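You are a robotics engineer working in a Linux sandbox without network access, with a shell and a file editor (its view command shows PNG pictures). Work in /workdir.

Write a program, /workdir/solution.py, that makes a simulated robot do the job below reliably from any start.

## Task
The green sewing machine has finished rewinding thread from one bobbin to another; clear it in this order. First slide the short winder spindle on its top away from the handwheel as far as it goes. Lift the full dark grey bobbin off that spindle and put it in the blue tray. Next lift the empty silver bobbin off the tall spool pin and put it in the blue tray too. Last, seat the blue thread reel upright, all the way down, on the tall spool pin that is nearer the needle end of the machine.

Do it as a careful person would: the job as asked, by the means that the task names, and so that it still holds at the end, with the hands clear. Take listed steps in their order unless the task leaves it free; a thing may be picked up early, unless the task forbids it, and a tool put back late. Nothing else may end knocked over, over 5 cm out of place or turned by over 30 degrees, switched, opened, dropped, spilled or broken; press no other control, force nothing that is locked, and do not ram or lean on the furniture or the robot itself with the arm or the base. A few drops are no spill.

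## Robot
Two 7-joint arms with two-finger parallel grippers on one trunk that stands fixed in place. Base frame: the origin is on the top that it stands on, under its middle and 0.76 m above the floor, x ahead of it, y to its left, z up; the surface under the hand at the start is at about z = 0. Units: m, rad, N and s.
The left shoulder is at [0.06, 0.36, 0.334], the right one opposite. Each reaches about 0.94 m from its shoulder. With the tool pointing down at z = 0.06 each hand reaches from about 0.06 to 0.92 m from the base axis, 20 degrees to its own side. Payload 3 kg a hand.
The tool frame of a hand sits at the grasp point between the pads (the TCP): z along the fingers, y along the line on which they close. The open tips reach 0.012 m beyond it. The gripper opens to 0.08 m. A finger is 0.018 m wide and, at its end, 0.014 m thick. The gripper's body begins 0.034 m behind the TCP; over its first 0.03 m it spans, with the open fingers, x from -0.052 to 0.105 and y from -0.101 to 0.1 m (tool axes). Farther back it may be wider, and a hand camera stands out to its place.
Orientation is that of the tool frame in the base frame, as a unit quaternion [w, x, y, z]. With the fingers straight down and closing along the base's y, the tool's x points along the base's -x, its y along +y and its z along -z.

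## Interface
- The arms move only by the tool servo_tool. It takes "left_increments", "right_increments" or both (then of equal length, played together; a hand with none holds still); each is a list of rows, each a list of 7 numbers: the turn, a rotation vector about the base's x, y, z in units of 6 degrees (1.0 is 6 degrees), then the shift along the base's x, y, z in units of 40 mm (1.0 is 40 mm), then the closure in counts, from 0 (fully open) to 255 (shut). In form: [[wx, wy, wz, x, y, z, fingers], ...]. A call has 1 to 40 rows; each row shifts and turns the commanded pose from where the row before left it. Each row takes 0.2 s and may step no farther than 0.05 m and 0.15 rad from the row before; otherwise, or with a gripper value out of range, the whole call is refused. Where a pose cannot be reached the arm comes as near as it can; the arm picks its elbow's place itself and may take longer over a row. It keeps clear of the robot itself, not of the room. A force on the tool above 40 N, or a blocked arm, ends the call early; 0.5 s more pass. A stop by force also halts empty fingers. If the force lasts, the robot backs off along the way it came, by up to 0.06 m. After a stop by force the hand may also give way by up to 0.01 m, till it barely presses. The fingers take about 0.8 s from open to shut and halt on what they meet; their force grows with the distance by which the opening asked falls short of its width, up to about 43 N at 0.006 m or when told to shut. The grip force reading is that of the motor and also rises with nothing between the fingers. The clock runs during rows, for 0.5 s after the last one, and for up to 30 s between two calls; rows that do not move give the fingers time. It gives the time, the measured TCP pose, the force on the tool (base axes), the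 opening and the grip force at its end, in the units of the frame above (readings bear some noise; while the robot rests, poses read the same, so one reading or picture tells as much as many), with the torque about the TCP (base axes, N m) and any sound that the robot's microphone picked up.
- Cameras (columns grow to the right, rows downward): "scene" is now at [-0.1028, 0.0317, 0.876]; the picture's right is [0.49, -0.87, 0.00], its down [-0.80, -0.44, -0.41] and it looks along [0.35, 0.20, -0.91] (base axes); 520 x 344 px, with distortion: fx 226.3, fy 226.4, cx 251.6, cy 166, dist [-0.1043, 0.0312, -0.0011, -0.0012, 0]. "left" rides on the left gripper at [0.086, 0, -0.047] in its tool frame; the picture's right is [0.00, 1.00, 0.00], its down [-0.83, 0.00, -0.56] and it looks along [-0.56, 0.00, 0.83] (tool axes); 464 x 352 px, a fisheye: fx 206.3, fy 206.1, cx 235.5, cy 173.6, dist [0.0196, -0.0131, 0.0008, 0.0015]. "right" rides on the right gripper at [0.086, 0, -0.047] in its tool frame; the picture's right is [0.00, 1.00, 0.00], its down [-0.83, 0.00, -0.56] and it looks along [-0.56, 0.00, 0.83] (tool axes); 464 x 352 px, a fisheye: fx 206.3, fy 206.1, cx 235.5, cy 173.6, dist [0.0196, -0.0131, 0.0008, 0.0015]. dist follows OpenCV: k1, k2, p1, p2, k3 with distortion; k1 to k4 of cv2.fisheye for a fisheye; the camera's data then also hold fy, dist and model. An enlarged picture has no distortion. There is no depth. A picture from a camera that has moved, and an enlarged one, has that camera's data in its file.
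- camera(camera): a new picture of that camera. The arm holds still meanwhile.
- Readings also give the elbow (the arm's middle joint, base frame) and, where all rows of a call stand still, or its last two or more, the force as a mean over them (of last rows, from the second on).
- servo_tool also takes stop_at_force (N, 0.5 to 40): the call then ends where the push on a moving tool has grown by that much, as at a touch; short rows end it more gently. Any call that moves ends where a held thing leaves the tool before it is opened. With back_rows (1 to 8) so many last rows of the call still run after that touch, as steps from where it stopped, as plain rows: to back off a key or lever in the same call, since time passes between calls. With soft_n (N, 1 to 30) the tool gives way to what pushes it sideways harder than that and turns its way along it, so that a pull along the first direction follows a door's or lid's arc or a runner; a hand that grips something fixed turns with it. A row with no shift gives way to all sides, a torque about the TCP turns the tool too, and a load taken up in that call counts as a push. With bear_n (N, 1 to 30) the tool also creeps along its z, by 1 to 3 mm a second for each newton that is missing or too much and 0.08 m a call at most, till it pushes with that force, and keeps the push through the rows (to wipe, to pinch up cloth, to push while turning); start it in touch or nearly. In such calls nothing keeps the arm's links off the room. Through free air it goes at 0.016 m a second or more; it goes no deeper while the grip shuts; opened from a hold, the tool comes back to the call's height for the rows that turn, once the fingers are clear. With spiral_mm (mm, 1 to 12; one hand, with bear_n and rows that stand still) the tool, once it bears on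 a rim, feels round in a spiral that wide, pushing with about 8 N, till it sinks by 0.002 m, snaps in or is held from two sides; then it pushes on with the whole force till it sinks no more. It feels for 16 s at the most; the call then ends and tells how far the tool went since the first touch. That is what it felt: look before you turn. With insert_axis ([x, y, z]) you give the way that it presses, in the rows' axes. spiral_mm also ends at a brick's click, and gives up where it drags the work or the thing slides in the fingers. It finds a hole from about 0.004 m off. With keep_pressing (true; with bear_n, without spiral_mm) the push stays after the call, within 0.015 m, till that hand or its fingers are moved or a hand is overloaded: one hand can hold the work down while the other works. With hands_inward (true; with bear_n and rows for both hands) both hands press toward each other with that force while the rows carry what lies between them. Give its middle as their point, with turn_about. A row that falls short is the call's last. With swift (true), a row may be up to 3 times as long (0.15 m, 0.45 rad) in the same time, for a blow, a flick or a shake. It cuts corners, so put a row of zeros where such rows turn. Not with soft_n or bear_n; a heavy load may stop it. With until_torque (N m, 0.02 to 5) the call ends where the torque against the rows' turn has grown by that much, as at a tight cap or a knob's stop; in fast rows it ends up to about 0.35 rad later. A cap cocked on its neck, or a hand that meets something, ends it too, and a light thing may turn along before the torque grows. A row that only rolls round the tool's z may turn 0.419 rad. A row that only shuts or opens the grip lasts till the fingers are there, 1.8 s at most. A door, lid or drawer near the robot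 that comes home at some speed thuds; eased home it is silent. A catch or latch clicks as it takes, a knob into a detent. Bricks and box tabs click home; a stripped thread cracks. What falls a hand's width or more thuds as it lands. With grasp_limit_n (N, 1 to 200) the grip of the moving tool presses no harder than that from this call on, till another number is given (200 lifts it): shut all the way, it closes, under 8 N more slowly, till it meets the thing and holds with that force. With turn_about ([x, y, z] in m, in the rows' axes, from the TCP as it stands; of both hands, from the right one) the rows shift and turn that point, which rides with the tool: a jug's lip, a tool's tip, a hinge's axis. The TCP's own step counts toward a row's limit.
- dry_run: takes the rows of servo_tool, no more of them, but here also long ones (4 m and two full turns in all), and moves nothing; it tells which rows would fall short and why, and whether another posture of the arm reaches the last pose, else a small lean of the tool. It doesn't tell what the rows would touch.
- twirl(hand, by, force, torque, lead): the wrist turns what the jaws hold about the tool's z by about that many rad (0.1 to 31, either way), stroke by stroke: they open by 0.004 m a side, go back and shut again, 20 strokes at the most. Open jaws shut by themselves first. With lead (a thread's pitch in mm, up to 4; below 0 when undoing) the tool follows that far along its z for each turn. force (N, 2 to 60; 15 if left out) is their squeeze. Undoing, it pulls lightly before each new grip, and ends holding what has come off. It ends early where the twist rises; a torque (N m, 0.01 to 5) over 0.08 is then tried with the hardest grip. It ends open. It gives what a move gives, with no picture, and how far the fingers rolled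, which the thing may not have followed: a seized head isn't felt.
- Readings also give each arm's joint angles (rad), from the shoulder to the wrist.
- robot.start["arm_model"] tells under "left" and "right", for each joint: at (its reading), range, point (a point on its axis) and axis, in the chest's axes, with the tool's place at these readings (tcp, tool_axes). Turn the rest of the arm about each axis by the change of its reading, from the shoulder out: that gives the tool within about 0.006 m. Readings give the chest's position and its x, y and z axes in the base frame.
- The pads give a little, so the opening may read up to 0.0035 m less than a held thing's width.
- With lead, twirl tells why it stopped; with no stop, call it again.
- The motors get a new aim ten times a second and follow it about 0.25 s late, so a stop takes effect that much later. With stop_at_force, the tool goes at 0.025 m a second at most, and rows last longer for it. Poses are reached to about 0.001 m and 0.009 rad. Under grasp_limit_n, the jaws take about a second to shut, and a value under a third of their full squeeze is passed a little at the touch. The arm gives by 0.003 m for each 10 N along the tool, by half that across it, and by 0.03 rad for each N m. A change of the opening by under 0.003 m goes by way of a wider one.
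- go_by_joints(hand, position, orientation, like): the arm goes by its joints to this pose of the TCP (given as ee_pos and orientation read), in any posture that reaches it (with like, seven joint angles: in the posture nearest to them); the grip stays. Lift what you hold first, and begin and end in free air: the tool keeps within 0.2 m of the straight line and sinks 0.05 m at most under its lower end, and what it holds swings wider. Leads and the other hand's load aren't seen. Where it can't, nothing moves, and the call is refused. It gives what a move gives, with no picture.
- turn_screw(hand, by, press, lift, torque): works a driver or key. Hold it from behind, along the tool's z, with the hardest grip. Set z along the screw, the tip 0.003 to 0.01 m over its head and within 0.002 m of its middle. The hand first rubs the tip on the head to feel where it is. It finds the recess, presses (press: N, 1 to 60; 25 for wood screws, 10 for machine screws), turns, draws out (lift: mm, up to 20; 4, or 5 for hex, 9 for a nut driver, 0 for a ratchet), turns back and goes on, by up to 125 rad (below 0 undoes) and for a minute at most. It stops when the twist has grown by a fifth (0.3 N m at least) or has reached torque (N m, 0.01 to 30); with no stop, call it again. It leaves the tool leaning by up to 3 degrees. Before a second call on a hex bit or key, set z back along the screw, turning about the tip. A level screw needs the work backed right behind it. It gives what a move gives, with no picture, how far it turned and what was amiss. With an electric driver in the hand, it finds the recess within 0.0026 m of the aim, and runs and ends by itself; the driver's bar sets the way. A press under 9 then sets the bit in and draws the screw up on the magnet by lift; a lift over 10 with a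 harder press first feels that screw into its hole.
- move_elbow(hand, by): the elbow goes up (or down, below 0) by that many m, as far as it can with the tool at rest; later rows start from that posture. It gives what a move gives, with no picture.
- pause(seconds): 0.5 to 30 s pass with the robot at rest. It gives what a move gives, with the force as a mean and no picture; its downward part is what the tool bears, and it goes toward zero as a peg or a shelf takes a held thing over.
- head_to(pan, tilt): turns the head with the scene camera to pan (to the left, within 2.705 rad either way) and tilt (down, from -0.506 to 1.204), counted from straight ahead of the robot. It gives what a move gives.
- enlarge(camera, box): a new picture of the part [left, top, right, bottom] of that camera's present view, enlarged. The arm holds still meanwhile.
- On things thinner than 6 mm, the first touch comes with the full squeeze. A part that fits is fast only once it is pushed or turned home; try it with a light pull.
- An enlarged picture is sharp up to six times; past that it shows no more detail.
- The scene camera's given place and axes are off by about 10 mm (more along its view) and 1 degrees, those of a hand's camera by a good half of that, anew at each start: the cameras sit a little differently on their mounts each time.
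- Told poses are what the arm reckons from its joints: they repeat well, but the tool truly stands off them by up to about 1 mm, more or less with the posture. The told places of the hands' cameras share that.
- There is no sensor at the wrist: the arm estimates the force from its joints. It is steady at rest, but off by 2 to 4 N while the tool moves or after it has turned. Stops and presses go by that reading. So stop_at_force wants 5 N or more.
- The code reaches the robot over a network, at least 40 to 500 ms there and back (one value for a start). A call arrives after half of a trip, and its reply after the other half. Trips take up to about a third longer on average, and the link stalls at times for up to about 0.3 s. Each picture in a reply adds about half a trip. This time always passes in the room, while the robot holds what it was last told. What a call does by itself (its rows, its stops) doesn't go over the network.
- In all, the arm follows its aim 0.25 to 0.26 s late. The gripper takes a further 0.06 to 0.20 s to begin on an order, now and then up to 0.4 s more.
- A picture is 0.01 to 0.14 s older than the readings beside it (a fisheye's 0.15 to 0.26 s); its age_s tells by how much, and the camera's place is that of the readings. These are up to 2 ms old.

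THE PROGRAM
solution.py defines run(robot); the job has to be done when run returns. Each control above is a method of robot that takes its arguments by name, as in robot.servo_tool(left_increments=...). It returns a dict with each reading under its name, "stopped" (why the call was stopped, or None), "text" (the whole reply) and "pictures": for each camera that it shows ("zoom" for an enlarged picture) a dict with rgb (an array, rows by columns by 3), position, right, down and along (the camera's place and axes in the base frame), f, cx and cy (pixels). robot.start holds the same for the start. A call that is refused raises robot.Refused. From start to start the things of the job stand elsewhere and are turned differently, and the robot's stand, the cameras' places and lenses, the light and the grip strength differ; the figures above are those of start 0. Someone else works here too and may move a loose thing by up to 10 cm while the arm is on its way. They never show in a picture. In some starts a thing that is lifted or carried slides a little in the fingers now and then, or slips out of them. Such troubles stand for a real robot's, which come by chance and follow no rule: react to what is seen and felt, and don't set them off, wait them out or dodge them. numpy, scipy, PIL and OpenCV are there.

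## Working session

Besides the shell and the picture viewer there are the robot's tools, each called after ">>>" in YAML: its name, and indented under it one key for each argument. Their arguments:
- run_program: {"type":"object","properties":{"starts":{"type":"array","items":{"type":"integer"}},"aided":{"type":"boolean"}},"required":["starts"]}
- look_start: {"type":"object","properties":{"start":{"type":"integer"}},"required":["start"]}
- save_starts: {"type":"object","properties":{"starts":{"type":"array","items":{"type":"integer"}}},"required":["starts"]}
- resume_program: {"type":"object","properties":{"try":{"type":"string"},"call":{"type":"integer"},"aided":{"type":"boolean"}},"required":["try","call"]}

Start 0 reads:
t: 0.0
left_ee_pos: [0.2977, 0.4216, 0.585]
left_orientation: [0.0, 0.0, 1.0, 0.0]
left_ft_force: [0.0, 0.0, 0.0]
left_torque: [0.0, 0.0, 0.0]
left_gripper_width: 0.08
left_grasp_force: 0.1
left_joint angles: [0.026, -0.876, -0.129, 2.138, -0.105, 1.874, -0.087]
left_elbow: [-0.1299, 0.3762, 0.5989]
right_ee_pos: [0.4102, 0.0259, 0.5503]
right_orientation: [0.0, 0.001, 1.0, 0.001]
right_ft_force: [0.0, 0.0, 0.0]
right_torque: [0.0, 0.0, 0.0]
right_gripper_width: 0.08
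right_grasp_force: 0.0
right_joint angles: [0.745, -0.093, 0.082, 1.614, 0.009, 1.618, 0.829]
right_elbow: [0.0941, -0.319, 0.656]
chest position: [-0.0001, 0.0001, 0.334]
chest axes: [[1.0, 0.0, 0.0], [0.0, 1.0, 0.0], [0.0, 0.0, 1.0]]
head pan, tilt: [0.506, 1.154]
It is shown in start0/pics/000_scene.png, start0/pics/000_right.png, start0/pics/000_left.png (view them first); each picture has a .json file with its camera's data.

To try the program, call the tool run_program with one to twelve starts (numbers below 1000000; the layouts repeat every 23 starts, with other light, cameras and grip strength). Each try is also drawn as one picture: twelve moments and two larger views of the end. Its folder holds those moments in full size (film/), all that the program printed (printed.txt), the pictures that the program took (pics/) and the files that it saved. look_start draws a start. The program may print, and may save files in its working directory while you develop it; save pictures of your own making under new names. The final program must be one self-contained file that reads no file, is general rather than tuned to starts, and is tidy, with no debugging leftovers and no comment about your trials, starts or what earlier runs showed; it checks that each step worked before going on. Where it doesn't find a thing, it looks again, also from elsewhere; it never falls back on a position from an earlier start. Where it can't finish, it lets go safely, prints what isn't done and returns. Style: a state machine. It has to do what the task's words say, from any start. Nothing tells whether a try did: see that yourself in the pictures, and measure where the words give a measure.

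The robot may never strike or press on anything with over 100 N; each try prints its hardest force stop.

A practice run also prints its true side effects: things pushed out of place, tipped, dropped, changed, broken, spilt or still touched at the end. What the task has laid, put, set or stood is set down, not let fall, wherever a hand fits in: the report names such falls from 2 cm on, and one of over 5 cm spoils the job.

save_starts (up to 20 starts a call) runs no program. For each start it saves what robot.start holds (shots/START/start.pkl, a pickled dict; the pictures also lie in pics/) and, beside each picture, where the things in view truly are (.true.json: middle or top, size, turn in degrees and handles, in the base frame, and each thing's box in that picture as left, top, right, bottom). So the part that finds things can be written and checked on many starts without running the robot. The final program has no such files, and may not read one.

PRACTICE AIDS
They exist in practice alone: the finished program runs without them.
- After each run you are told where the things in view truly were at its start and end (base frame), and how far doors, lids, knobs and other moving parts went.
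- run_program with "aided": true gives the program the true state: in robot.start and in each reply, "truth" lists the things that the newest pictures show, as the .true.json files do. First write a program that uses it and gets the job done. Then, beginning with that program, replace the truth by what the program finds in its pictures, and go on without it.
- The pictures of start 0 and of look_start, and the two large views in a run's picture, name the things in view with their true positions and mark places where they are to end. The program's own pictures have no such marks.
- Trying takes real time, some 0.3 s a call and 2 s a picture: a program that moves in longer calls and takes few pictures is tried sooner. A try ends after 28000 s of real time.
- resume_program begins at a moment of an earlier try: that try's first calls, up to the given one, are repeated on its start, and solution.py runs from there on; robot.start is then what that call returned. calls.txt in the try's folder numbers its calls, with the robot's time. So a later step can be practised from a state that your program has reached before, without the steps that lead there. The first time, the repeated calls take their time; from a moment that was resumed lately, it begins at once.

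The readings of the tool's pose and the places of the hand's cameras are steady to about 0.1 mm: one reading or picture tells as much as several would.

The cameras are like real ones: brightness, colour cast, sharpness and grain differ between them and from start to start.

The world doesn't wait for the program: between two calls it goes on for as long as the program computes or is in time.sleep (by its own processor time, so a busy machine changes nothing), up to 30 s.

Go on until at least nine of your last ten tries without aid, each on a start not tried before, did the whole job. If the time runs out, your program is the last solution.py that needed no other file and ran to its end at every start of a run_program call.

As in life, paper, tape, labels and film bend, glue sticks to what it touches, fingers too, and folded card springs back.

```bash
cd /workdir; ls -laR . | head -50; cat start0/pics/*.json; nproc; python3 -c "import cv2, scipy, numpy; print(cv2.__version__, scipy.__version__, numpy.__version__)"
```

```text
.:
total 16
drwxr-xr-x  4 agent agent 4096 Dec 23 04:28 .
drwxr-xr-x 22 root  root  4096 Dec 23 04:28 ..
drwxr-xr-x  2 agent agent 4096 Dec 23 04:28 pics
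drwxr-xr-x  3 agent agent 4096 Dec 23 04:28 start0

./pics:
total 8
drwxr-xr-x 2 agent agent 4096 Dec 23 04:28 .
drwxr-xr-x 4 agent agent 4096 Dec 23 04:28 ..

./start0:
total 12
drwxr-xr-x 3 agent agent 4096 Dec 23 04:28 .
drwxr-xr-x 4 agent agent 4096 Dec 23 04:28 ..
drwxr-xr-x 2 agent agent 4096 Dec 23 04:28 pics

./start0/pics:
total 804
drwxr-xr-x 2 agent agent   4096 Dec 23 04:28 .
drwxr-xr-x 3 agent agent   4096 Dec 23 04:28 ..
-rw-r--r-- 1 agent agent    270 Jan  1  1970 000_left.json
-rw-r--r-- 1 agent agent 259367 Jan  1  1970 000_left.png
-rw-r--r-- 1 agent agent    270 Jan  1  1970 000_right.json
-rw-r--r-- 1 agent agent 270361 Jan  1  1970 000_right.png
-rw-r--r-- 1 agent agent    278 Jan  1  1970 000_scene.json
-rw-r--r-- 1 agent agent 264171 Jan  1  1970 000_scene.png
{"position": [0.2123, 0.4213, 0.6324], "right": [-0.0009, 1.0, 0.0016], "down": [0.8264, -0.0001, 0.563], "along": [0.563, 0.0018, -0.8264], "f": 206.3, "cx": 235.5, "cy": 173.6, "fy": 206.1, "dist": [0.0196, -0.0131, 0.0008, 0.0015], "model": "fisheye", "age_s": 0.236}{"position": [0.324, 0.0259, 0.5973], "right": [0.0015, 1.0, 0.0029], "down": [0.8263, -0.0029, 0.5633], "along": [0.5633, 0.0015, -0.8263], "f": 206.3, "cx": 235.5, "cy": 173.6, "fy": 206.1, "dist": [0.0196, -0.0131, 0.0008, 0.0015], "model": "fisheye", "age_s": 0.194}{"position": [-0.1028, 0.0317, 0.876], "right": [0.4853, -0.8743, 0.0], "down": [-0.7994, -0.4437, -0.4051], "along": [0.3542, 0.1966, -0.9143], "f": 226.3, "cx": 251.6, "cy": 166.0, "fy": 226.4, "dist": [-0.1043, 0.0312, -0.0011, -0.0012, 0], "model": "radial", "age_s": 0.042}2
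4.12.0 1.16.1 2.3.5
```

View /workdir/start0/pics/000_scene.png

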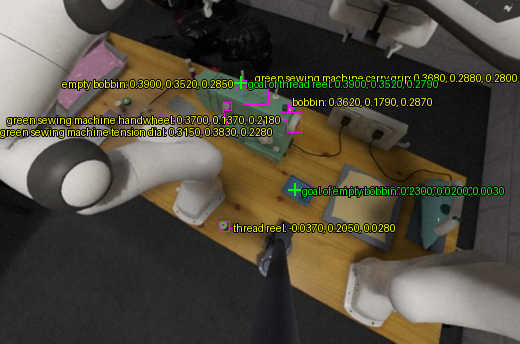

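View /workdir/start0/pics/000_right.png

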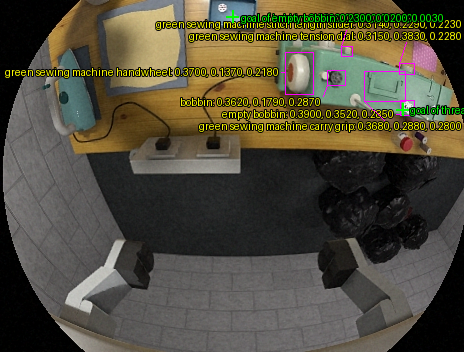

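View /workdir/start0/pics/000_left.png

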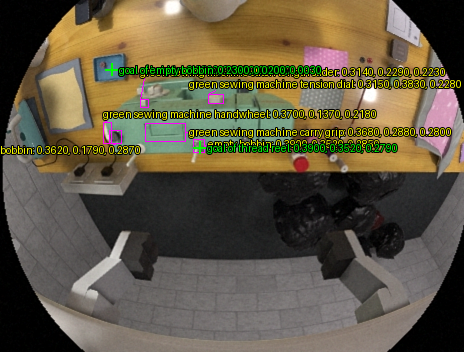

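>>> save_starts:
  starts: [0,1,2,3,4,5,6,7,8,9,10,11,12,13,14,15,16,17,18,19]

```text
shots/0: start.pkl, pics/000_scene.true.json, pics/000_right.true.json, pics/000_left.true.json
shots/1: start.pkl, pics/000_scene.true.json, pics/000_right.true.json, pics/000_left.true.json
shots/2: start.pkl, pics/000_scene.true.json, pics/000_right.true.json, pics/000_left.true.json
shots/3: start.pkl, pics/000_scene.true.json, pics/000_right.true.json, pics/000_left.true.json
shots/4: start.pkl, pics/000_scene.true.json, pics/000_right.true.json, pics/000_left.true.json
shots/5: start.pkl, pics/000_scene.true.json, pics/000_right.true.json, pics/000_left.true.json
shots/6: start.pkl, pics/000_scene.true.json, pics/000_right.true.json, pics/000_left.true.json
shots/7: start.pkl, pics/000_scene.true.json, pics/000_right.true.json, pics/000_left.true.json
shots/8: start.pkl, pics/000_scene.true.json, pics/000_right.true.json, pics/000_left.true.json
shots/9: start.pkl, pics/000_scene.true.json, pics/000_right.true.json, pics/000_left.true.json
shots/10: start.pkl, pics/000_scene.true.json, pics/000_right.true.json, pics/000_left.true.json
shots/11: start.pkl, pics/000_scene.true.json, pics/000_right.true.json, pics/000_left.true.json
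shots/12: start.pkl, pics/000_scene.true.json, pics/000_right.true.json, pics/000_left.true.json
shots/13: start.pkl, pics/000_scene.true.json, pics/000_right.true.json, pics/000_left.true.json
shots/14: start.pkl, pics/000_scene.true.json, pics/000_right.true.json, pics/000_left.true.json
shots/15: start.pkl, pics/000_scene.true.json, pics/000_right.true.json, pics/000_left.true.json
shots/16: start.pkl, pics/000_scene.true.json, pics/000_right.true.json, pics/000_left.true.json
shots/17: start.pkl, pics/000_scene.true.json, pics/000_right.true.json, pics/000_left.true.json
shots/18: start.pkl, pics/000_scene.true.json, pics/000_right.true.json, pics/000_left.true.json
shots/19: start.pkl, pics/000_scene.true.json, pics/000_right.true.json, pics/000_left.true.json
```

>>> save_starts:
  starts: [20,21,22]

```text
shots/20: start.pkl, pics/000_scene.true.json, pics/000_right.true.json, pics/000_left.true.json
shots/21: start.pkl, pics/000_scene.true.json, pics/000_right.true.json, pics/000_left.true.json
shots/22: start.pkl, pics/000_scene.true.json, pics/000_right.true.json, pics/000_left.true.json
```

```bash
cd /workdir; ls shots/0 shots/0/pics; cat shots/0/pics/000_scene.true.json; echo; cat shots/0/pics/000_right.true.json; echo; python3 -c "
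import pickle
s=pickle.load(open('shots/0/start.pkl','rb'))
for k,v in s.items():
    if k=='pictures':
        for c,p in v.items(): print(c,{a:(b if a!='rgb' else b.shape) for a,b in p.items()})
    else: print(k,repr(v))
"
```

```text
shots/0:
pics
start.pkl

shots/0/pics:
000_left.json
000_left.png
000_left.true.json
000_right.json
000_right.png
000_right.true.json
000_scene.json
000_scene.png
000_scene.true.json
{"time_s": 0.0, "things": [{"name": "bobbin", "centre": [0.362, 0.179, 0.287], "size": [0.02, 0.02, 0.012], "yaw": 0.0, "tilt": 0, "foot_top_z": [0.281, 0.293], "box": [281, 103, 288, 112]}, {"name": "blue bobbin tray", "top": [0.23, 0.02, 0.003], "size": [0.108, 0.074], "yaw": 85.0}, {"name": "empty bobbin", "centre": [0.39, 0.352, 0.285], "size": [0.02, 0.02, 0.012], "yaw": 0.0, "tilt": 0, "foot_top_z": [0.279, 0.291], "box": [240, 80, 246, 87]}, {"name": "thread reel", "centre": [-0.037, 0.205, 0.028], "size": [0.029, 0.029, 0.056], "yaw": 20.0, "tilt": 0, "foot_top_z": [0.0, 0.056], "box": [219, 221, 229, 231]}, {"name": "green sewing machine left spool pin", "top": [0.39, 0.352, 0.279], "size": [0.024, 0.024], "yaw": -90.0}, {"name": "green sewing machine carry grip", "centre": [0.368, 0.288, 0.28], "handles": [[0.378, 0.288, 0.28]], "moves": "turns", "axis": [0.0, -1.0, 0.0], "pivot": [0.348, 0.29, 0.28], "now": -0.0, "shut_open": [0.0, 90.0], "box": [243, 89, 268, 104]}, {"name": "green sewing machine handwheel", "centre": [0.37, 0.137, 0.218], "handles": [[0.37, 0.136, 0.218]], "moves": "turns", "axis": [0.0, -1.0, 0.0], "pivot": [0.37, 0.14, 0.218], "now": -0.0, "shut_open": [0.0, 360.0], "box": [287, 112, 301, 132]}, {"name": "green sewing machine tension dial", "centre": [0.315, 0.383, 0.228], "handles": [[0.314, 0.383, 0.228]], "moves": "turns",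 "axis": [1.0, 0.0, 0.0], "pivot": [0.32, 0.383, 0.228], "now": 60.0, "shut_open": [0.0, 180.0], "box": [223, 102, 231, 110]}, {"name": "green sewing machine stitch length slider", "centre": [0.314, 0.229, 0.223], "handles": [[0.312, 0.229, 0.223]], "moves": "slides", "axis": [0.0, -1.0, 0.0], "now": 0.022, "shut_open": [0.0, 0.033]}]}
{"time_s": 0.0, "things": [{"name": "bobbin", "centre": [0.362, 0.179, 0.287], "size": [0.02, 0.02, 0.012], "yaw": 0.0, "tilt": 0, "foot_top_z": [0.281, 0.293], "box": [327, 70, 345, 85]}, {"name": "blue bobbin tray", "top": [0.23, 0.02, 0.003], "size": [0.108, 0.074], "yaw": 85.0}, {"name": "empty bobbin", "centre": [0.39, 0.352, 0.285], "size": [0.02, 0.02, 0.012], "yaw": 0.0, "tilt": 0, "foot_top_z": [0.279, 0.291], "box": [400, 100, 414, 115]}, {"name": "thread reel", "centre": [-0.037, 0.205, 0.028], "size": [0.029, 0.029, 0.056], "yaw": 20.0, "tilt": 0, "foot_top_z": [0.0, 0.056]}, {"name": "green sewing machine left spool pin", "top": [0.39, 0.352, 0.279], "size": [0.024, 0.024], "yaw": -90.0}, {"name": "green sewing machine carry grip", "centre": [0.368, 0.288, 0.28], "handles": [[0.378, 0.288, 0.28]], "moves": "turns", "axis": [0.0, -1.0, 0.0], "pivot": [0.348, 0.29, 0.28], "now": -0.0, "shut_open": [0.0, 90.0], "box": [364, 71, 405, 101]}, {"name": "green sewing machine handwheel", "centre": [0.37, 0.137, 0.218], "handles": [[0.37, 0.136, 0.218]], "moves": "turns", "axis": [0.0, -1.0, 0.0], "pivot": [0.37, 0.14, 0.218], "now": -0.0, "shut_open": [0.0, 360.0], "box": [285, 52, 313, 94]}, {"name": "green sewing machine tension dial", "centre": [0.315, 0.383, 0.228], "handles": [[0.314, 0.383, 0.228]], "moves": "turns", "axis": [1.0, 0.0, 0.0], "pivot": [0.32, 0.383, 0.228], "now": 60.0, "shut_open": [0.0, 180.0], "box": [399, 63, 414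, 74]}, {"name": "green sewing machine stitch length slider", "centre": [0.314, 0.229, 0.223], "handles": [[0.312, 0.229, 0.223]], "moves": "slides", "axis": [0.0, -1.0, 0.0], "now": 0.022, "shut_open": [0.0, 0.033], "box": [341, 46, 352, 56]}]}
stopped None
text 't: 0.0\nleft_ee_pos: [0.2977, 0.4216, 0.585]\nleft_orientation: [0.0, 0.0, 1.0, 0.0]\nleft_ft_force: [0.0, 0.0, 0.0]\nleft_torque: [0.0, 0.0, 0.0]\nleft_gripper_width: 0.08\nleft_grasp_force: 0.1\nleft_joint angles: [0.026, -0.876, -0.129, 2.138, -0.105, 1.874, -0.087]\nleft_elbow: [-0.1299, 0.3762, 0.5989]\nright_ee_pos: [0.4102, 0.0259, 0.5503]\nright_orientation: [0.0, 0.001, 1.0, 0.001]\nright_ft_force: [0.0, 0.0, 0.0]\nright_torque: [0.0, 0.0, 0.0]\nright_gripper_width: 0.08\nright_grasp_force: 0.0\nright_joint angles: [0.745, -0.093, 0.082, 1.614, 0.009, 1.618, 0.829]\nright_elbow: [0.0941, -0.319, 0.656]\nchest position: [-0.0001, 0.0001, 0.334]\nchest axes: [[1.0, 0.0, 0.0], [0.0, 1.0, 0.0], [0.0, 0.0, 1.0]]\nhead pan, tilt: [0.506, 1.154]'
t 0.0
left_ee_pos [0.2977, 0.4216, 0.585]
left_orientation [0.0, 0.0, 1.0, 0.0]
left_ft_force [0.0, 0.0, 0.0]
left_torque [0.0, 0.0, 0.0]
left_gripper_width 0.08
left_grasp_force 0.1
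left_joint angles [0.026, -0.876, -0.129, 2.138, -0.105, 1.874, -0.087]
left_elbow [-0.1299, 0.3762, 0.5989]
right_ee_pos [0.4102, 0.0259, 0.5503]
right_orientation [0.0, 0.001, 1.0, 0.001]
right_ft_force [0.0, 0.0, 0.0]
right_torque [0.0, 0.0, 0.0]
right_gripper_width 0.08
right_grasp_force 0.0
right_joint angles [0.745, -0.093, 0.082, 1.614, 0.009, 1.618, 0.829]
right_elbow [0.0941, -0.319, 0.656]
chest position [-0.0001, 0.0001, 0.334]
chest axes [[1.0, 0.0, 0.0], [0.0, 1.0, 0.0], [0.0, 0.0, 1.0]]
head pan, tilt [0.506, 1.154]
scene {'position': array([-0.1028,  0.0317,  0.876 ]), 'right': array([ 0.4853, -0.8743,  0.    ]), 'down': array([-0.7994, -0.4437, -0.4051]), 'along': array([ 0.3542,  0.1966, -0.9143]), 'f': 226.3, 'cx': 251.6, 'cy': 166.0, 'fy': 226.4, 'dist': array([-0.1043,  0.0312, -0.0011, -0.0012,  0.    ]), 'model': 'radial', 'age_s': 0.042, 'rgb': (344, 520, 3)}
right {'position': array([0.324 , 0.0259, 0.5973]), 'right': array([0.0015, 1.    , 0.0029]), 'down': array([ 0.8263, -0.0029,  0.5633]), 'along': array([ 0.5633,  0.0015, -0.8263]), 'f': 206.3, 'cx': 235.5, 'cy': 173.6, 'fy': 206.1, 'dist': array([ 0.0196, -0.0131,  0.0008,  0.0015]), 'model': 'fisheye', 'age_s': 0.194, 'rgb': (352, 464, 3)}
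left {'position': array([0.2123, 0.4213, 0.6324]), 'right': array([-9.0e-04,  1.0e+00,  1.6e-03]), 'down': array([ 8.264e-01, -1.000e-04,  5.630e-01]), 'along': array([ 0.563 ,  0.0018, -0.8264]), 'f': 206.3, 'cx': 235.5, 'cy': 173.6, 'fy': 206.1, 'dist': array([ 0.0196, -0.0131,  0.0008,  0.0015]), 'model': 'fisheye', 'age_s': 0.236, 'rgb': (352, 464, 3)}
arm_model {'left': {'at': [0.02653, -0.87616, -0.12898, 2.13838, -0.10385, 1.87396, -0.08727], 'range': [[-2.86234, 2.86234], [-1.72788, 1.72788], [-2.86234, 2.86234], [0.10472, 3.03687], [-2.86234, 2.86234], [-0.57596, 3.12414], [-3.64774, 2.07694]], 'point': [[0.06, 0.36, 0.0], [0.06, 0.36, 0.0], [-0.1827, 0.3664, 0.2023], [-0.1301, 0.3757, 0.2652], [0.2099, 0.414, 0.458], [0.2099, 0.414, 0.458], [0.2976, 0.4217, 0.351]], 'axis': [[0.0, 0.0, -1.0], [0.0265, 0.9996, 0.0], [0.7681, -0.0204, -0.6401], [-0.056, 0.9935, -0.0988], [-0.9508, -0.0832, -0.2983], [-0.0873, 0.9962, 0.0001], [0.0002, -0.0001, 1.0]], 'slides': [False, False, False, False, False, False, False], 'tcp': [0.2975, 0.4217, 0.251], 'tool_axes': [[-1.0, -0.0002, 0.0002], [-0.0002, 1.0, 0.0001], [-0.0002, 0.0001, -1.0]]}, 'right': {'at': [0.74578, -0.0918, 0.08221, 1.61391, 0.00803, 1.61792, 0.82973], 'range': [[-2.86234, 2.86234], [-1.72788, 1.72788], [-2.86234, 2.86234], [0.10472, 3.03687], [-2.86234, 2.86234], [-0.57596, 3.12414], [-3.64774, 2.07694]], 'point': [[0.06, -0.36, 0.0], [0.06, -0.36, 0.0], [0.0387, -0.3796, 0.3147], [0.0943, -0.3191, 0.3222], [0.3505, -0.0391, 0.4232], [0.3505, -0.0391, 0.4232], [0.4101, 0.0259, 0.3163]], 'axis': [[0.0, 0.0, 1.0], [-0.6786, 0.7345, 0.0], [-0.0673, -0.0622, 0.9958], [-0.7363, 0.6766, -0.0075], [0.6756, 0.7357, 0.0483], [-0.7366, 0.6763, 0.0005], [0.0004, 0.0012, -1.0]], 'slides': [False, False, False, False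, False, False, False], 'tcp': [0.4102, 0.026, 0.2163], 'tool_axes': [[-1.0, 0.0018, -0.0004], [0.0017, 1.0, 0.0012], [0.0004, 0.0012, -1.0]]}}
```

```bash
cd /workdir; mkdir -p dev view; cat > dev/truth.py <<'E'
import json,pickle,glob,numpy as np,sys
def truth(s):
    d={}
    for c in ('scene','left','right'):
        for t in json.load(open(f'/workdir/shots/{s}/pics/000_{c}.true.json'))['things']:
            d.setdefault(t['name'],t)
    return d
if __name__=='__main__':
  for s in range(23):
    d=truth(s); st=pickle.load(open(f'shots/{s}/start.pkl','rb'))
    print('--',s,st['left_ee_pos'],st['right_ee_pos'],st['head pan, tilt'],st['chest position'],st['pictures']['scene']['position'])
    for k,t in d.items():
        print('   ',k.replace('green sewing machine','gsm'),t.get('centre',t.get('top')),t.get('size',''),t.get('yaw',''),t.get('axis',''),t.get('now',''))
E
python3 dev/truth.py
```

```text
-- 0 [0.2977, 0.4216, 0.585] [0.4102, 0.0259, 0.5503] [0.506, 1.154] [-0.0001, 0.0001, 0.334] [-0.1028  0.0317  0.876 ]
    bobbin [0.362, 0.179, 0.287] [0.02, 0.02, 0.012] 0.0  
    blue bobbin tray [0.23, 0.02, 0.003] [0.108, 0.074] 85.0  
    empty bobbin [0.39, 0.352, 0.285] [0.02, 0.02, 0.012] 0.0  
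    thread reel [-0.037, 0.205, 0.028] [0.029, 0.029, 0.056] 20.0  
    gsm left spool pin [0.39, 0.352, 0.279] [0.024, 0.024] -90.0  
    gsm carry grip [0.368, 0.288, 0.28]   [0.0, -1.0, 0.0] -0.0
    gsm handwheel [0.37, 0.137, 0.218]   [0.0, -1.0, 0.0] -0.0
    gsm tension dial [0.315, 0.383, 0.228]   [1.0, 0.0, 0.0] 60.0
    gsm stitch length slider [0.314, 0.229, 0.223]   [0.0, -1.0, 0.0] 0.022
-- 1 [0.3312, 0.4469, 0.562] [0.4047, 0.0716, 0.6161] [0.503, 0.977] [-0.0002, -0.0001, 0.334] [-0.0903  0.0383  0.8889]
    bobbin [0.362, 0.179, 0.287] [0.02, 0.02, 0.012] 0.0  
    blue bobbin tray [0.23, 0.02, 0.003] [0.108, 0.074] 85.0  
    empty bobbin [0.39, 0.352, 0.285] [0.02, 0.02, 0.012] 0.0  
    thread reel [0.312, 0.087, 0.028] [0.029, 0.029, 0.056] 102.0  
    gsm left spool pin [0.39, 0.352, 0.279] [0.024, 0.024] -90.0  
    gsm carry grip [0.368, 0.288, 0.28]   [0.0, -1.0, 0.0] -0.0
    gsm tension dial [0.315, 0.383, 0.228]   [1.0, 0.0, 0.0] 60.0
    gsm stitch length slider [0.314, 0.229, 0.223]   [0.0, -1.0, 0.0] 0.022
    gsm handwheel [0.37, 0.137, 0.218]   [0.0, -1.0, 0.0] -0.0
    gsm [0.367, 0.336, 0.172] [0.403, 0.146, 0.343] -90.0  
-- 2 [0.3491, 0.3757, 0.5464] [0.4853, 0.0101, 0.5408] [0.049, 1.154] [0.0, -0.0001, 0.334] [-0.0947  0.0032  0.876 ]
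    bobbin [0.362, 0.129, 0.287] [0.02, 0.02, 0.012] 0.0  
    blue bobbin tray [0.23, -0.03, 0.003] [0.108, 0.074] 85.0  
    empty bobbin [0.39, 0.302, 0.285] [0.02, 0.02, 0.012] 0.0  
    thread reel [0.243, 0.238, 0.028] [0.029, 0.029, 0.056] -73.0  
    gsm left spool pin [0.39, 0.302, 0.279] [0.024, 0.024] -90.0  
    gsm carry grip [0.368, 0.238, 0.28]   [0.0, -1.0, 0.0] -0.0
    gsm tension dial [0.315, 0.333, 0.228]   [1.0, 0.0, 0.0] 60.0
    gsm handwheel [0.37, 0.087, 0.218]   [0.0, -1.0, 0.0] -0.0
    gsm stitch length slider [0.314, 0.179, 0.223]   [0.0, -1.0, 0.0] 0.022
    gsm presser foot lever [0.433, 0.392, 0.151]   [0.0, -1.0, 0.0] 70.0
    gsm [0.367, 0.286, 0.172] [0.403, 0.146, 0.343] -90.0  
    gsm presser foot [0.36, 0.394, 0.111]   [0.0, 0.0, 1.0] 0.007
-- 3 [0.3413, 0.4642, 0.6117] [0.3338, 0.0372, 0.5557] [0.855, 1.03] [-0.0, -0.0001, 0.334] [-0.1103  0.057   0.8849]
    bobbin [0.312, 0.229, 0.287] [0.02, 0.02, 0.012] 0.0  
    blue bobbin tray [0.18, 0.07, 0.003] [0.108, 0.074] 85.0  
    empty bobbin [0.34, 0.402, 0.285] [0.02, 0.02, 0.012] 0.0  
    thread reel [0.017, 0.162, 0.028] [0.029, 0.029, 0.056] -81.0  
    gsm left spool pin [0.34, 0.402, 0.279] [0.024, 0.024] -90.0  
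    gsm carry grip [0.318, 0.338, 0.28]   [0.0, -1.0, 0.0] -0.0
    gsm handwheel [0.32, 0.187, 0.218]   [0.0, -1.0, 0.0] -0.0
    gsm tension dial [0.265, 0.433, 0.228]   [1.0, 0.0, 0.0] 60.0
    gsm stitch length slider [0.264, 0.279, 0.223]   [0.0, -1.0, 0.0] 0.022
    gsm run button [0.268, 0.433, 0.203]   [1.0, 0.0, 0.0] -0.0
-- 4 [0.3214, 0.4844, 0.5942] [0.3342, 0.0283, 0.5285] [0.106, 1.044] [0.0001, -0.0001, 0.3341] [-0.0859  0.0079  0.8837]
    bobbin [0.362, 0.179, 0.287] [0.02, 0.02, 0.012] 0.0  
    blue bobbin tray [0.23, 0.02, 0.003] [0.108, 0.074] 85.0  
    empty bobbin [0.39, 0.352, 0.285] [0.02, 0.02, 0.012] 0.0  
    thread reel [0.356, 0.073, 0.028] [0.029, 0.029, 0.056] -147.0  
    gsm left spool pin [0.39, 0.352, 0.279] [0.024, 0.024] -90.0  
    gsm handwheel [0.37, 0.137, 0.218]   [0.0, -1.0, 0.0] -0.0
    gsm carry grip [0.368, 0.288, 0.28]   [0.0, -1.0, 0.0] -0.0
    gsm stitch length slider [0.314, 0.229, 0.223]   [0.0, -1.0, 0.0] 0.022
    gsm tension dial [0.315, 0.383, 0.228]   [1.0, 0.0, 0.0] 60.0
    gsm run button [0.318, 0.383, 0.203]   [1.0, 0.0, 0.0] -0.0
    gsm stitch dial [0.31, 0.224, 0.135]   [1.0, 0.0, 0.0] 0.0
    gsm reverse lever [0.309, 0.168, 0.102]   [0.0, 0.0, -1.0] -0.0
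-- 5 [0.3705, 0.477, 0.553] [0.3333, 0.0402, 0.5275] [0.478, 1.101] [0.0002, -0.0002, 0.3339] [-0.0979  0.0321  0.8796]
    bobbin [0.362, 0.129, 0.287] [0.02, 0.02, 0.012] 0.0  
    blue bobbin tray [0.23, -0.03, 0.003] [0.108, 0.074] 85.0  
    empty bobbin [0.39, 0.302, 0.285] [0.02, 0.02, 0.012] 0.0  
    thread reel [0.252, 0.097, 0.028] [0.029, 0.029, 0.056] -129.0  
    gsm left spool pin [0.39, 0.302, 0.279] [0.024, 0.024] -90.0  
    gsm handwheel [0.37, 0.087, 0.218]   [0.0, -1.0, 0.0] -0.0
    gsm carry grip [0.368, 0.238, 0.28]   [0.0, -1.0, 0.0] -0.0
    gsm stitch length slider [0.314, 0.179, 0.223]   [0.0, -1.0, 0.0] 0.022
    gsm tension dial [0.315, 0.333, 0.228]   [1.0, 0.0, 0.0] 60.0
    gsm stitch dial [0.31, 0.174, 0.135]   [1.0, 0.0, 0.0] 0.0
    gsm reverse lever [0.309, 0.118, 0.102]   [0.0, 0.0, -1.0] -0.0
    gsm [0.367, 0.286, 0.172] [0.403, 0.146, 0.343] -90.0  
-- 6 [0.4085, 0.3989, 0.5951] [0.3344, 0.0265, 0.6304] [0.15, 1.031] [-0.0001, -0.0001, 0.334] [-0.0854  0.0113  0.8847]
    bobbin [0.362, 0.129, 0.287] [0.02, 0.02, 0.012] 0.0  
    blue bobbin tray [0.23, -0.03, 0.003] [0.108, 0.074] 85.0  
    empty bobbin [0.39, 0.302, 0.285] [0.02, 0.02, 0.012] 0.0  
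    thread reel [0.191, 0.078, 0.028] [0.029, 0.029, 0.056] 143.0  
    gsm left spool pin [0.39, 0.302, 0.279] [0.024, 0.024] -90.0  
    gsm carry grip [0.368, 0.238, 0.28]   [0.0, -1.0, 0.0] -0.0
    gsm tension dial [0.315, 0.333, 0.228]   [1.0, 0.0, 0.0] 60.0
    gsm handwheel [0.37, 0.087, 0.218]   [0.0, -1.0, 0.0] -0.0
    gsm stitch length slider [0.314, 0.179, 0.223]   [0.0, -1.0, 0.0] 0.022
-- 7 [0.3841, 0.581, 0.6049] [0.3329, 0.0443, 0.5777] [0.82, 0.908] [0.0001, 0.0001, 0.3341] [-0.1024  0.0617  0.8946]
    bobbin [0.362, 0.229, 0.287] [0.02, 0.02, 0.012] 0.0  
    blue bobbin tray [0.23, 0.07, 0.003] [0.108, 0.074] 85.0  
    empty bobbin [0.39, 0.402, 0.285] [0.02, 0.02, 0.012] 0.0  
    thread reel [0.203, 0.194, 0.028] [0.029, 0.029, 0.056] -51.0  
    gsm left spool pin [0.39, 0.402, 0.279] [0.024, 0.024] -90.0  
    gsm handwheel [0.37, 0.187, 0.218]   [0.0, -1.0, 0.0] -0.0
    gsm carry grip [0.368, 0.338, 0.28]   [0.0, -1.0, 0.0] -0.0
    gsm tension dial [0.315, 0.433, 0.228]   [1.0, 0.0, 0.0] 60.0
    gsm stitch length slider [0.314, 0.279, 0.223]   [0.0, -1.0, 0.0] 0.022
-- 8 [0.3557, 0.4066, 0.567] [0.408, 0.0434, 0.5996] [-0.056, 1.15] [0.0, -0.0001, 0.334] [-0.0945 -0.0036  0.8762]
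    bobbin [0.362, 0.129, 0.287] [0.02, 0.02, 0.012] 0.0  
    blue bobbin tray [0.23, -0.03, 0.003] [0.108, 0.074] 85.0  
    empty bobbin [0.39, 0.302, 0.285] [0.02, 0.02, 0.012] 0.0  
    thread reel [0.086, 0.093, 0.028] [0.029, 0.029, 0.056] -35.0  
    gsm left spool pin [0.39, 0.302, 0.279] [0.024, 0.024] -90.0  
    gsm carry grip [0.368, 0.238, 0.28]   [0.0, -1.0, 0.0] -0.0
    gsm tension dial [0.315, 0.333, 0.228]   [1.0, 0.0, 0.0] 60.0
    gsm handwheel [0.37, 0.087, 0.218]   [0.0, -1.0, 0.0] -0.0
    gsm stitch length slider [0.314, 0.179, 0.223]   [0.0, -1.0, 0.0] 0.022
-- 9 [0.409, 0.5502, 0.5951] [0.3341, 0.0341, 0.5449] [0.567, 1.012] [0.0001, 0.0001, 0.334] [-0.0952  0.0412  0.8861]
    bobbin [0.362, 0.279, 0.287] [0.02, 0.02, 0.012] 0.0  
    blue bobbin tray [0.23, 0.12, 0.003] [0.108, 0.074] 85.0  
    empty bobbin [0.39, 0.452, 0.285] [0.02, 0.02, 0.012] 0.0  
    thread reel [0.044, 0.129, 0.028] [0.029, 0.029, 0.056] -27.0  
    gsm left spool pin [0.39, 0.452, 0.279] [0.024, 0.024] -90.0  
    gsm carry grip [0.368, 0.388, 0.28]   [0.0, -1.0, 0.0] -0.0
    gsm tension dial [0.315, 0.483, 0.228]   [1.0, 0.0, 0.0] 60.0
    gsm handwheel [0.37, 0.237, 0.218]   [0.0, -1.0, 0.0] -0.0
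    gsm run button [0.318, 0.483, 0.203]   [1.0, 0.0, 0.0] -0.0
    gsm stitch length slider [0.314, 0.329, 0.223]   [0.0, -1.0, 0.0] 0.022
-- 10 [0.35, 0.435, 0.5618] [0.4096, 0.0294, 0.5972] [0.677, 1.052] [0.0001, 0.0, 0.3341] [-0.1025  0.0462  0.883 ]
    bobbin [0.362, 0.129, 0.287] [0.02, 0.02, 0.012] 0.0  
    blue bobbin tray [0.23, -0.03, 0.003] [0.108, 0.074] 85.0  
    empty bobbin [0.39, 0.302, 0.285] [0.02, 0.02, 0.012] 0.0  
    thread reel [0.251, 0.105, 0.028] [0.029, 0.029, 0.056] 34.0  
    gsm left spool pin [0.39, 0.302, 0.279] [0.024, 0.024] -90.0  
    gsm carry grip [0.368, 0.238, 0.28]   [0.0, -1.0, 0.0] -0.0
    gsm tension dial [0.315, 0.333, 0.228]   [1.0, 0.0, 0.0] 60.0
    gsm handwheel [0.37, 0.087, 0.218]   [0.0, -1.0, 0.0] -0.0
    gsm stitch length slider [0.314, 0.179, 0.223]   [0.0, -1.0, 0.0] 0.022
    gsm presser foot lever [0.433, 0.392, 0.151]   [0.0, -1.0, 0.0] 70.0
-- 11 [0.3487, 0.492, 0.6322] [0.4096, 0.0322, 0.6046] [0.197, 1.035] [0.0001, 0.0001, 0.334] [-0.0863  0.0148  0.8844]
    bobbin [0.312, 0.229, 0.287] [0.02, 0.02, 0.012] 0.0  
    blue bobbin tray [0.18, 0.07, 0.003] [0.108, 0.074] 85.0  
    empty bobbin [0.34, 0.402, 0.285] [0.02, 0.02, 0.012] 0.0  
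    thread reel [0.039, 0.188, 0.028] [0.029, 0.029, 0.056] 106.0  
    gsm left spool pin [0.34, 0.402, 0.279] [0.024, 0.024] -90.0  
    gsm carry grip [0.318, 0.338, 0.28]   [0.0, -1.0, 0.0] -0.0
    gsm tension dial [0.265, 0.433, 0.228]   [1.0, 0.0, 0.0] 60.0
    gsm handwheel [0.32, 0.187, 0.218]   [0.0, -1.0, 0.0] -0.0
-- 12 [0.365, 0.4187, 0.5409] [0.3331, 0.0443, 0.6105] [0.737, 1.03] [0.0, -0.0001, 0.3338] [-0.104   0.0508  0.8848]
    bobbin [0.362, 0.179, 0.287] [0.02, 0.02, 0.012] 0.0  
    blue bobbin tray [0.23, 0.02, 0.003] [0.108, 0.074] 85.0  
    empty bobbin [0.39, 0.352, 0.285] [0.02, 0.02, 0.012] 0.0  
    thread reel [0.112, 0.205, 0.028] [0.029, 0.029, 0.056] 21.0  
    gsm left spool pin [0.39, 0.352, 0.279] [0.024, 0.024] -90.0  
    gsm carry grip [0.368, 0.288, 0.28]   [0.0, -1.0, 0.0] -0.0
    gsm tension dial [0.315, 0.383, 0.228]   [1.0, 0.0, 0.0] 60.0
    gsm stitch length slider [0.314, 0.229, 0.223]   [0.0, -1.0, 0.0] 0.022
    gsm handwheel [0.37, 0.137, 0.218]   [0.0, -1.0, 0.0] -0.0
    gsm [0.367, 0.336, 0.172] [0.403, 0.146, 0.343] -90.0  
-- 13 [0.2909, 0.4352, 0.5556] [0.4107, 0.0001, 0.6136] [0.468, 0.941] [0.0001, -0.0001, 0.3342] [-0.0868  0.037   0.8917]
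    bobbin [0.362, 0.179, 0.287] [0.02, 0.02, 0.012] 0.0  
    blue bobbin tray [0.23, 0.02, 0.003] [0.108, 0.074] 85.0  
    empty bobbin [0.39, 0.352, 0.285] [0.02, 0.02, 0.012] 0.0  
    thread reel [0.108, 0.072, 0.028] [0.029, 0.029, 0.056] 113.0  
    gsm left spool pin [0.39, 0.352, 0.279] [0.024, 0.024] -90.0  
    gsm carry grip [0.368, 0.288, 0.28]   [0.0, -1.0, 0.0] -0.0
    gsm tension dial [0.315, 0.383, 0.228]   [1.0, 0.0, 0.0] 60.0
    gsm stitch length slider [0.314, 0.229, 0.223]   [0.0, -1.0, 0.0] 0.022
    gsm handwheel [0.37, 0.137, 0.218]   [0.0, -1.0, 0.0] -0.0
    gsm [0.367, 0.336, 0.172] [0.403, 0.146, 0.343] -90.0  
-- 14 [0.3687, 0.4533, 0.5445] [0.4086, 0.0428, 0.5966] [0.168, 0.977] [0.0001, 0.0, 0.3339] [-0.0816  0.0134  0.8889]
    bobbin [0.362, 0.129, 0.287] [0.02, 0.02, 0.012] 0.0  
    blue bobbin tray [0.23, -0.03, 0.003] [0.108, 0.074] 85.0  
    empty bobbin [0.39, 0.302, 0.285] [0.02, 0.02, 0.012] 0.0  
    thread reel [0.207, 0.231, 0.028] [0.029, 0.029, 0.056] 150.0  
    gsm left spool pin [0.39, 0.302, 0.279] [0.024, 0.024] -90.0  
    gsm carry grip [0.368, 0.238, 0.28]   [0.0, -1.0, 0.0] -0.0
    gsm tension dial [0.315, 0.333, 0.228]   [1.0, 0.0, 0.0] 60.0
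    gsm handwheel [0.37, 0.087, 0.218]   [0.0, -1.0, 0.0] -0.0
    gsm stitch length slider [0.314, 0.179, 0.223]   [0.0, -1.0, 0.0] 0.022
    gsm [0.367, 0.286, 0.172] [0.403, 0.146, 0.343] -90.0  
-- 15 [0.4539, 0.5246, 0.5815] [0.4097, 0.0202, 0.5915] [0.257, 1.07] [0.0, -0.0001, 0.334] [-0.09    0.0183  0.8817]
    bobbin [0.362, 0.179, 0.287] [0.02, 0.02, 0.012] 0.0  
    blue bobbin tray [0.23, 0.02, 0.003] [0.108, 0.074] 85.0  
    empty bobbin [0.39, 0.352, 0.285] [0.02, 0.02, 0.012] 0.0  
    thread reel [0.16, 0.197, 0.028] [0.029, 0.029, 0.056] 45.0  
    gsm left spool pin [0.39, 0.352, 0.279] [0.024, 0.024] -90.0  
    gsm carry grip [0.368, 0.288, 0.28]   [0.0, -1.0, 0.0] -0.0
    gsm handwheel [0.37, 0.137, 0.218]   [0.0, -1.0, 0.0] -0.0
    gsm tension dial [0.315, 0.383, 0.228]   [1.0, 0.0, 0.0] 60.0
    gsm stitch length slider [0.314, 0.229, 0.223]   [0.0, -1.0, 0.0] 0.022
    gsm presser foot lever [0.433, 0.442, 0.151]   [0.0, -1.0, 0.0] 70.0
-- 16 [0.3846, 0.4856, 0.547] [0.3343, 0.0295, 0.5565] [0.925, 0.981] [0.0002, -0.0, 0.334] [-0.1124  0.0633  0.8886]
    bobbin [0.362, 0.229, 0.287] [0.02, 0.02, 0.012] 0.0  
    blue bobbin tray [0.23, 0.07, 0.003] [0.108, 0.074] 85.0  
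    empty bobbin [0.39, 0.402, 0.285] [0.02, 0.02, 0.012] 0.0  
    thread reel [0.038, 0.176, 0.028] [0.029, 0.029, 0.056] 24.0  
    gsm left spool pin [0.39, 0.402, 0.279] [0.024, 0.024] -90.0  
    gsm carry grip [0.368, 0.338, 0.28]   [0.0, -1.0, 0.0] -0.0
    gsm tension dial [0.315, 0.433, 0.228]   [1.0, 0.0, 0.0] 60.0
    gsm handwheel [0.37, 0.187, 0.218]   [0.0, -1.0, 0.0] -0.0
    gsm stitch length slider [0.314, 0.279, 0.223]   [0.0, -1.0, 0.0] 0.022
    gsm [0.367, 0.386, 0.172] [0.403, 0.146, 0.343] -90.0  
-- 17 [0.4435, 0.4679, 0.6016] [0.3318, 0.0495, 0.5359] [0.466, 0.934] [-0.0001, 0.0001, 0.334] [-0.0862  0.0371  0.8923]
    bobbin [0.312, 0.229, 0.287] [0.02, 0.02, 0.012] 0.0  
    blue bobbin tray [0.18, 0.07, 0.003] [0.108, 0.074] 85.0  
    empty bobbin [0.34, 0.402, 0.285] [0.02, 0.02, 0.012] 0.0  
    thread reel [0.061, 0.221, 0.028] [0.029, 0.029, 0.056] 172.0  
    gsm left spool pin [0.34, 0.402, 0.279] [0.024, 0.024] -90.0  
    gsm handwheel [0.32, 0.187, 0.218]   [0.0, -1.0, 0.0] -0.0
    gsm carry grip [0.318, 0.338, 0.28]   [0.0, -1.0, 0.0] -0.0
    gsm stitch length slider [0.264, 0.279, 0.223]   [0.0, -1.0, 0.0] 0.022
    gsm tension dial [0.265, 0.433, 0.228]   [1.0, 0.0, 0.0] 60.0
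    gsm run button [0.268, 0.433, 0.203]   [1.0, 0.0, 0.0] -0.0
-- 18 [0.3473, 0.5138, 0.5411] [0.4102, 0.0014, 0.5857] [0.298, 1.068] [0.0, -0.0, 0.334] [-0.0906  0.0214  0.882 ]
    bobbin [0.362, 0.229, 0.287] [0.02, 0.02, 0.012] 0.0  
    blue bobbin tray [0.23, 0.07, 0.003] [0.108, 0.074] 85.0  
    empty bobbin [0.39, 0.402, 0.285] [0.02, 0.02, 0.012] 0.0  
    thread reel [0.066, 0.202, 0.028] [0.029, 0.029, 0.056] -108.0  
    gsm left spool pin [0.39, 0.402, 0.279] [0.024, 0.024] -90.0  
    gsm carry grip [0.368, 0.338, 0.28]   [0.0, -1.0, 0.0] -0.0
    gsm tension dial [0.315, 0.433, 0.228]   [1.0, 0.0, 0.0] 60.0
    gsm run button [0.318, 0.433, 0.203]   [1.0, 0.0, 0.0] -0.0
    gsm stitch length slider [0.314, 0.279, 0.223]   [0.0, -1.0, 0.0] 0.022
    gsm presser foot lever [0.433, 0.492, 0.151]   [0.0, -1.0, 0.0] 70.0
    gsm handwheel [0.37, 0.187, 0.218]   [0.0, -1.0, 0.0] -0.0
    gsm [0.367, 0.386, 0.172] [0.403, 0.146, 0.343] -90.0  
-- 19 [0.4236, 0.4715, 0.5531] [0.4103, 0.0144, 0.5842] [0.323, 1.086] [-0.0002, 0.0001, 0.3341] [-0.0927  0.0225  0.8807]
    gsm bobbin winder [0.312, 0.229, 0.278]   [0.0, -1.0, 0.0] 0.011
    bobbin [0.312, 0.229, 0.287] [0.02, 0.02, 0.012] 0.0  
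    blue bobbin tray [0.18, 0.07, 0.003] [0.108, 0.074] 85.0  
    empty bobbin [0.34, 0.402, 0.285] [0.02, 0.02, 0.012] 0.0  
    thread reel [0.28, 0.107, 0.028] [0.029, 0.029, 0.056] -61.0  
    gsm left spool pin [0.34, 0.402, 0.279] [0.024, 0.024] -90.0  
    gsm carry grip [0.318, 0.338, 0.28]   [0.0, -1.0, 0.0] -0.0
    gsm tension dial [0.265, 0.433, 0.228]   [1.0, 0.0, 0.0] 60.0
    gsm presser foot lever [0.383, 0.492, 0.151]   [0.0, -1.0, 0.0] 70.0
    gsm stitch length slider [0.264, 0.279, 0.223]   [0.0, -1.0, 0.0] 0.022
    gsm handwheel [0.32, 0.187, 0.218]   [0.0, -1.0, 0.0] -0.0
    gsm [0.317, 0.386, 0.172] [0.403, 0.146, 0.343] -90.0  
-- 20 [0.307, 0.4487, 0.5263] [0.3336, 0.0395, 0.5287] [0.335, 0.948] [-0.0002, 0.0, 0.3343] [-0.0829  0.0269  0.8912]
    bobbin [0.362, 0.179, 0.287] [0.02, 0.02, 0.012] 0.0  
    blue bobbin tray [0.23, 0.02, 0.003] [0.108, 0.074] 85.0  
    empty bobbin [0.39, 0.352, 0.285] [0.02, 0.02, 0.012] 0.0  
    thread reel [0.151, 0.25, 0.028] [0.029, 0.029, 0.056] 84.0  
    gsm left spool pin [0.39, 0.352, 0.279] [0.024, 0.024] -90.0  
    gsm carry grip [0.368, 0.288, 0.28]   [0.0, -1.0, 0.0] -0.0
    gsm tension dial [0.315, 0.383, 0.228]   [1.0, 0.0, 0.0] 60.0
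    gsm handwheel [0.37, 0.137, 0.218]   [0.0, -1.0, 0.0] -0.0
    gsm stitch length slider [0.314, 0.229, 0.223]   [0.0, -1.0, 0.0] 0.022
    gsm [0.367, 0.336, 0.172] [0.403, 0.146, 0.343] -90.0  
    gsm stitch dial [0.31, 0.224, 0.135]   [1.0, 0.0, 0.0] 0.0
    gsm reverse lever [0.309, 0.168, 0.102]   [0.0, 0.0, -1.0] -0.0
-- 21 [0.2943, 0.4285, 0.5825] [0.4093, 0.0272, 0.6027] [0.389, 1.04] [-0.0003, -0.0001, 0.3339] [-0.0909  0.0283  0.884 ]
    bobbin [0.312, 0.229, 0.287] [0.02, 0.02, 0.012] 0.0  
    blue bobbin tray [0.18, 0.07, 0.003] [0.108, 0.074] 85.0  
    empty bobbin [0.34, 0.402, 0.285] [0.02, 0.02, 0.012] 0.0  
    thread reel [0.064, 0.063, 0.028] [0.029, 0.029, 0.056] 131.0  
    gsm left spool pin [0.34, 0.402, 0.279] [0.024, 0.024] -90.0  
    gsm carry grip [0.318, 0.338, 0.28]   [0.0, -1.0, 0.0] -0.0
    gsm tension dial [0.265, 0.433, 0.228]   [1.0, 0.0, 0.0] 60.0
    gsm stitch length slider [0.264, 0.279, 0.223]   [0.0, -1.0, 0.0] 0.022
    gsm handwheel [0.32, 0.187, 0.218]   [0.0, -1.0, 0.0] -0.0
    gsm presser foot lever [0.383, 0.492, 0.151]   [0.0, -1.0, 0.0] 70.0
    gsm [0.317, 0.386, 0.172] [0.403, 0.146, 0.343] -90.0  
-- 22 [0.4091, 0.5136, 0.5807] [0.3343, 0.0339, 0.5732] [0.602, 1.035] [-0.0, -0.0001, 0.334] [-0.0981  0.0426  0.8845]
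    bobbin [0.362, 0.179, 0.287] [0.02, 0.02, 0.012] 0.0  
    blue bobbin tray [0.23, 0.02, 0.003] [0.108, 0.074] 85.0  
    empty bobbin [0.39, 0.352, 0.285] [0.02, 0.02, 0.012] 0.0  
    thread reel [0.137, 0.172, 0.028] [0.029, 0.029, 0.056] -7.0  
    gsm left spool pin [0.39, 0.352, 0.279] [0.024, 0.024] -90.0  
    gsm handwheel [0.37, 0.137, 0.218]   [0.0, -1.0, 0.0] -0.0
    gsm carry grip [0.368, 0.288, 0.28]   [0.0, -1.0, 0.0] -0.0
    gsm tension dial [0.315, 0.383, 0.228]   [1.0, 0.0, 0.0] 60.0
    gsm stitch length slider [0.314, 0.229, 0.223]   [0.0, -1.0, 0.0] 0.022
```

```bash
cd /workdir; python3 -c "
import cv2,numpy as np
for name,rng in (('a',range(0,9)),('b',range(9,18)),('c',range(18,23))):
    ims=[cv2.imread(f'shots/{s}/pics/000_scene.png') for s in rng]
    for s,i in zip(rng,ims): cv2.putText(i,str(s),(5,20),0,0.7,(0,255,255),2)
    while len(ims)%3: ims.append(ims[0]*0)
    cv2.imwrite(f'view/scene_{name}.png',np.vstack([np.hstack(ims[i:i+3]) for i in range(0,len(ims),3)]))
"
```

```text
(no output)
```

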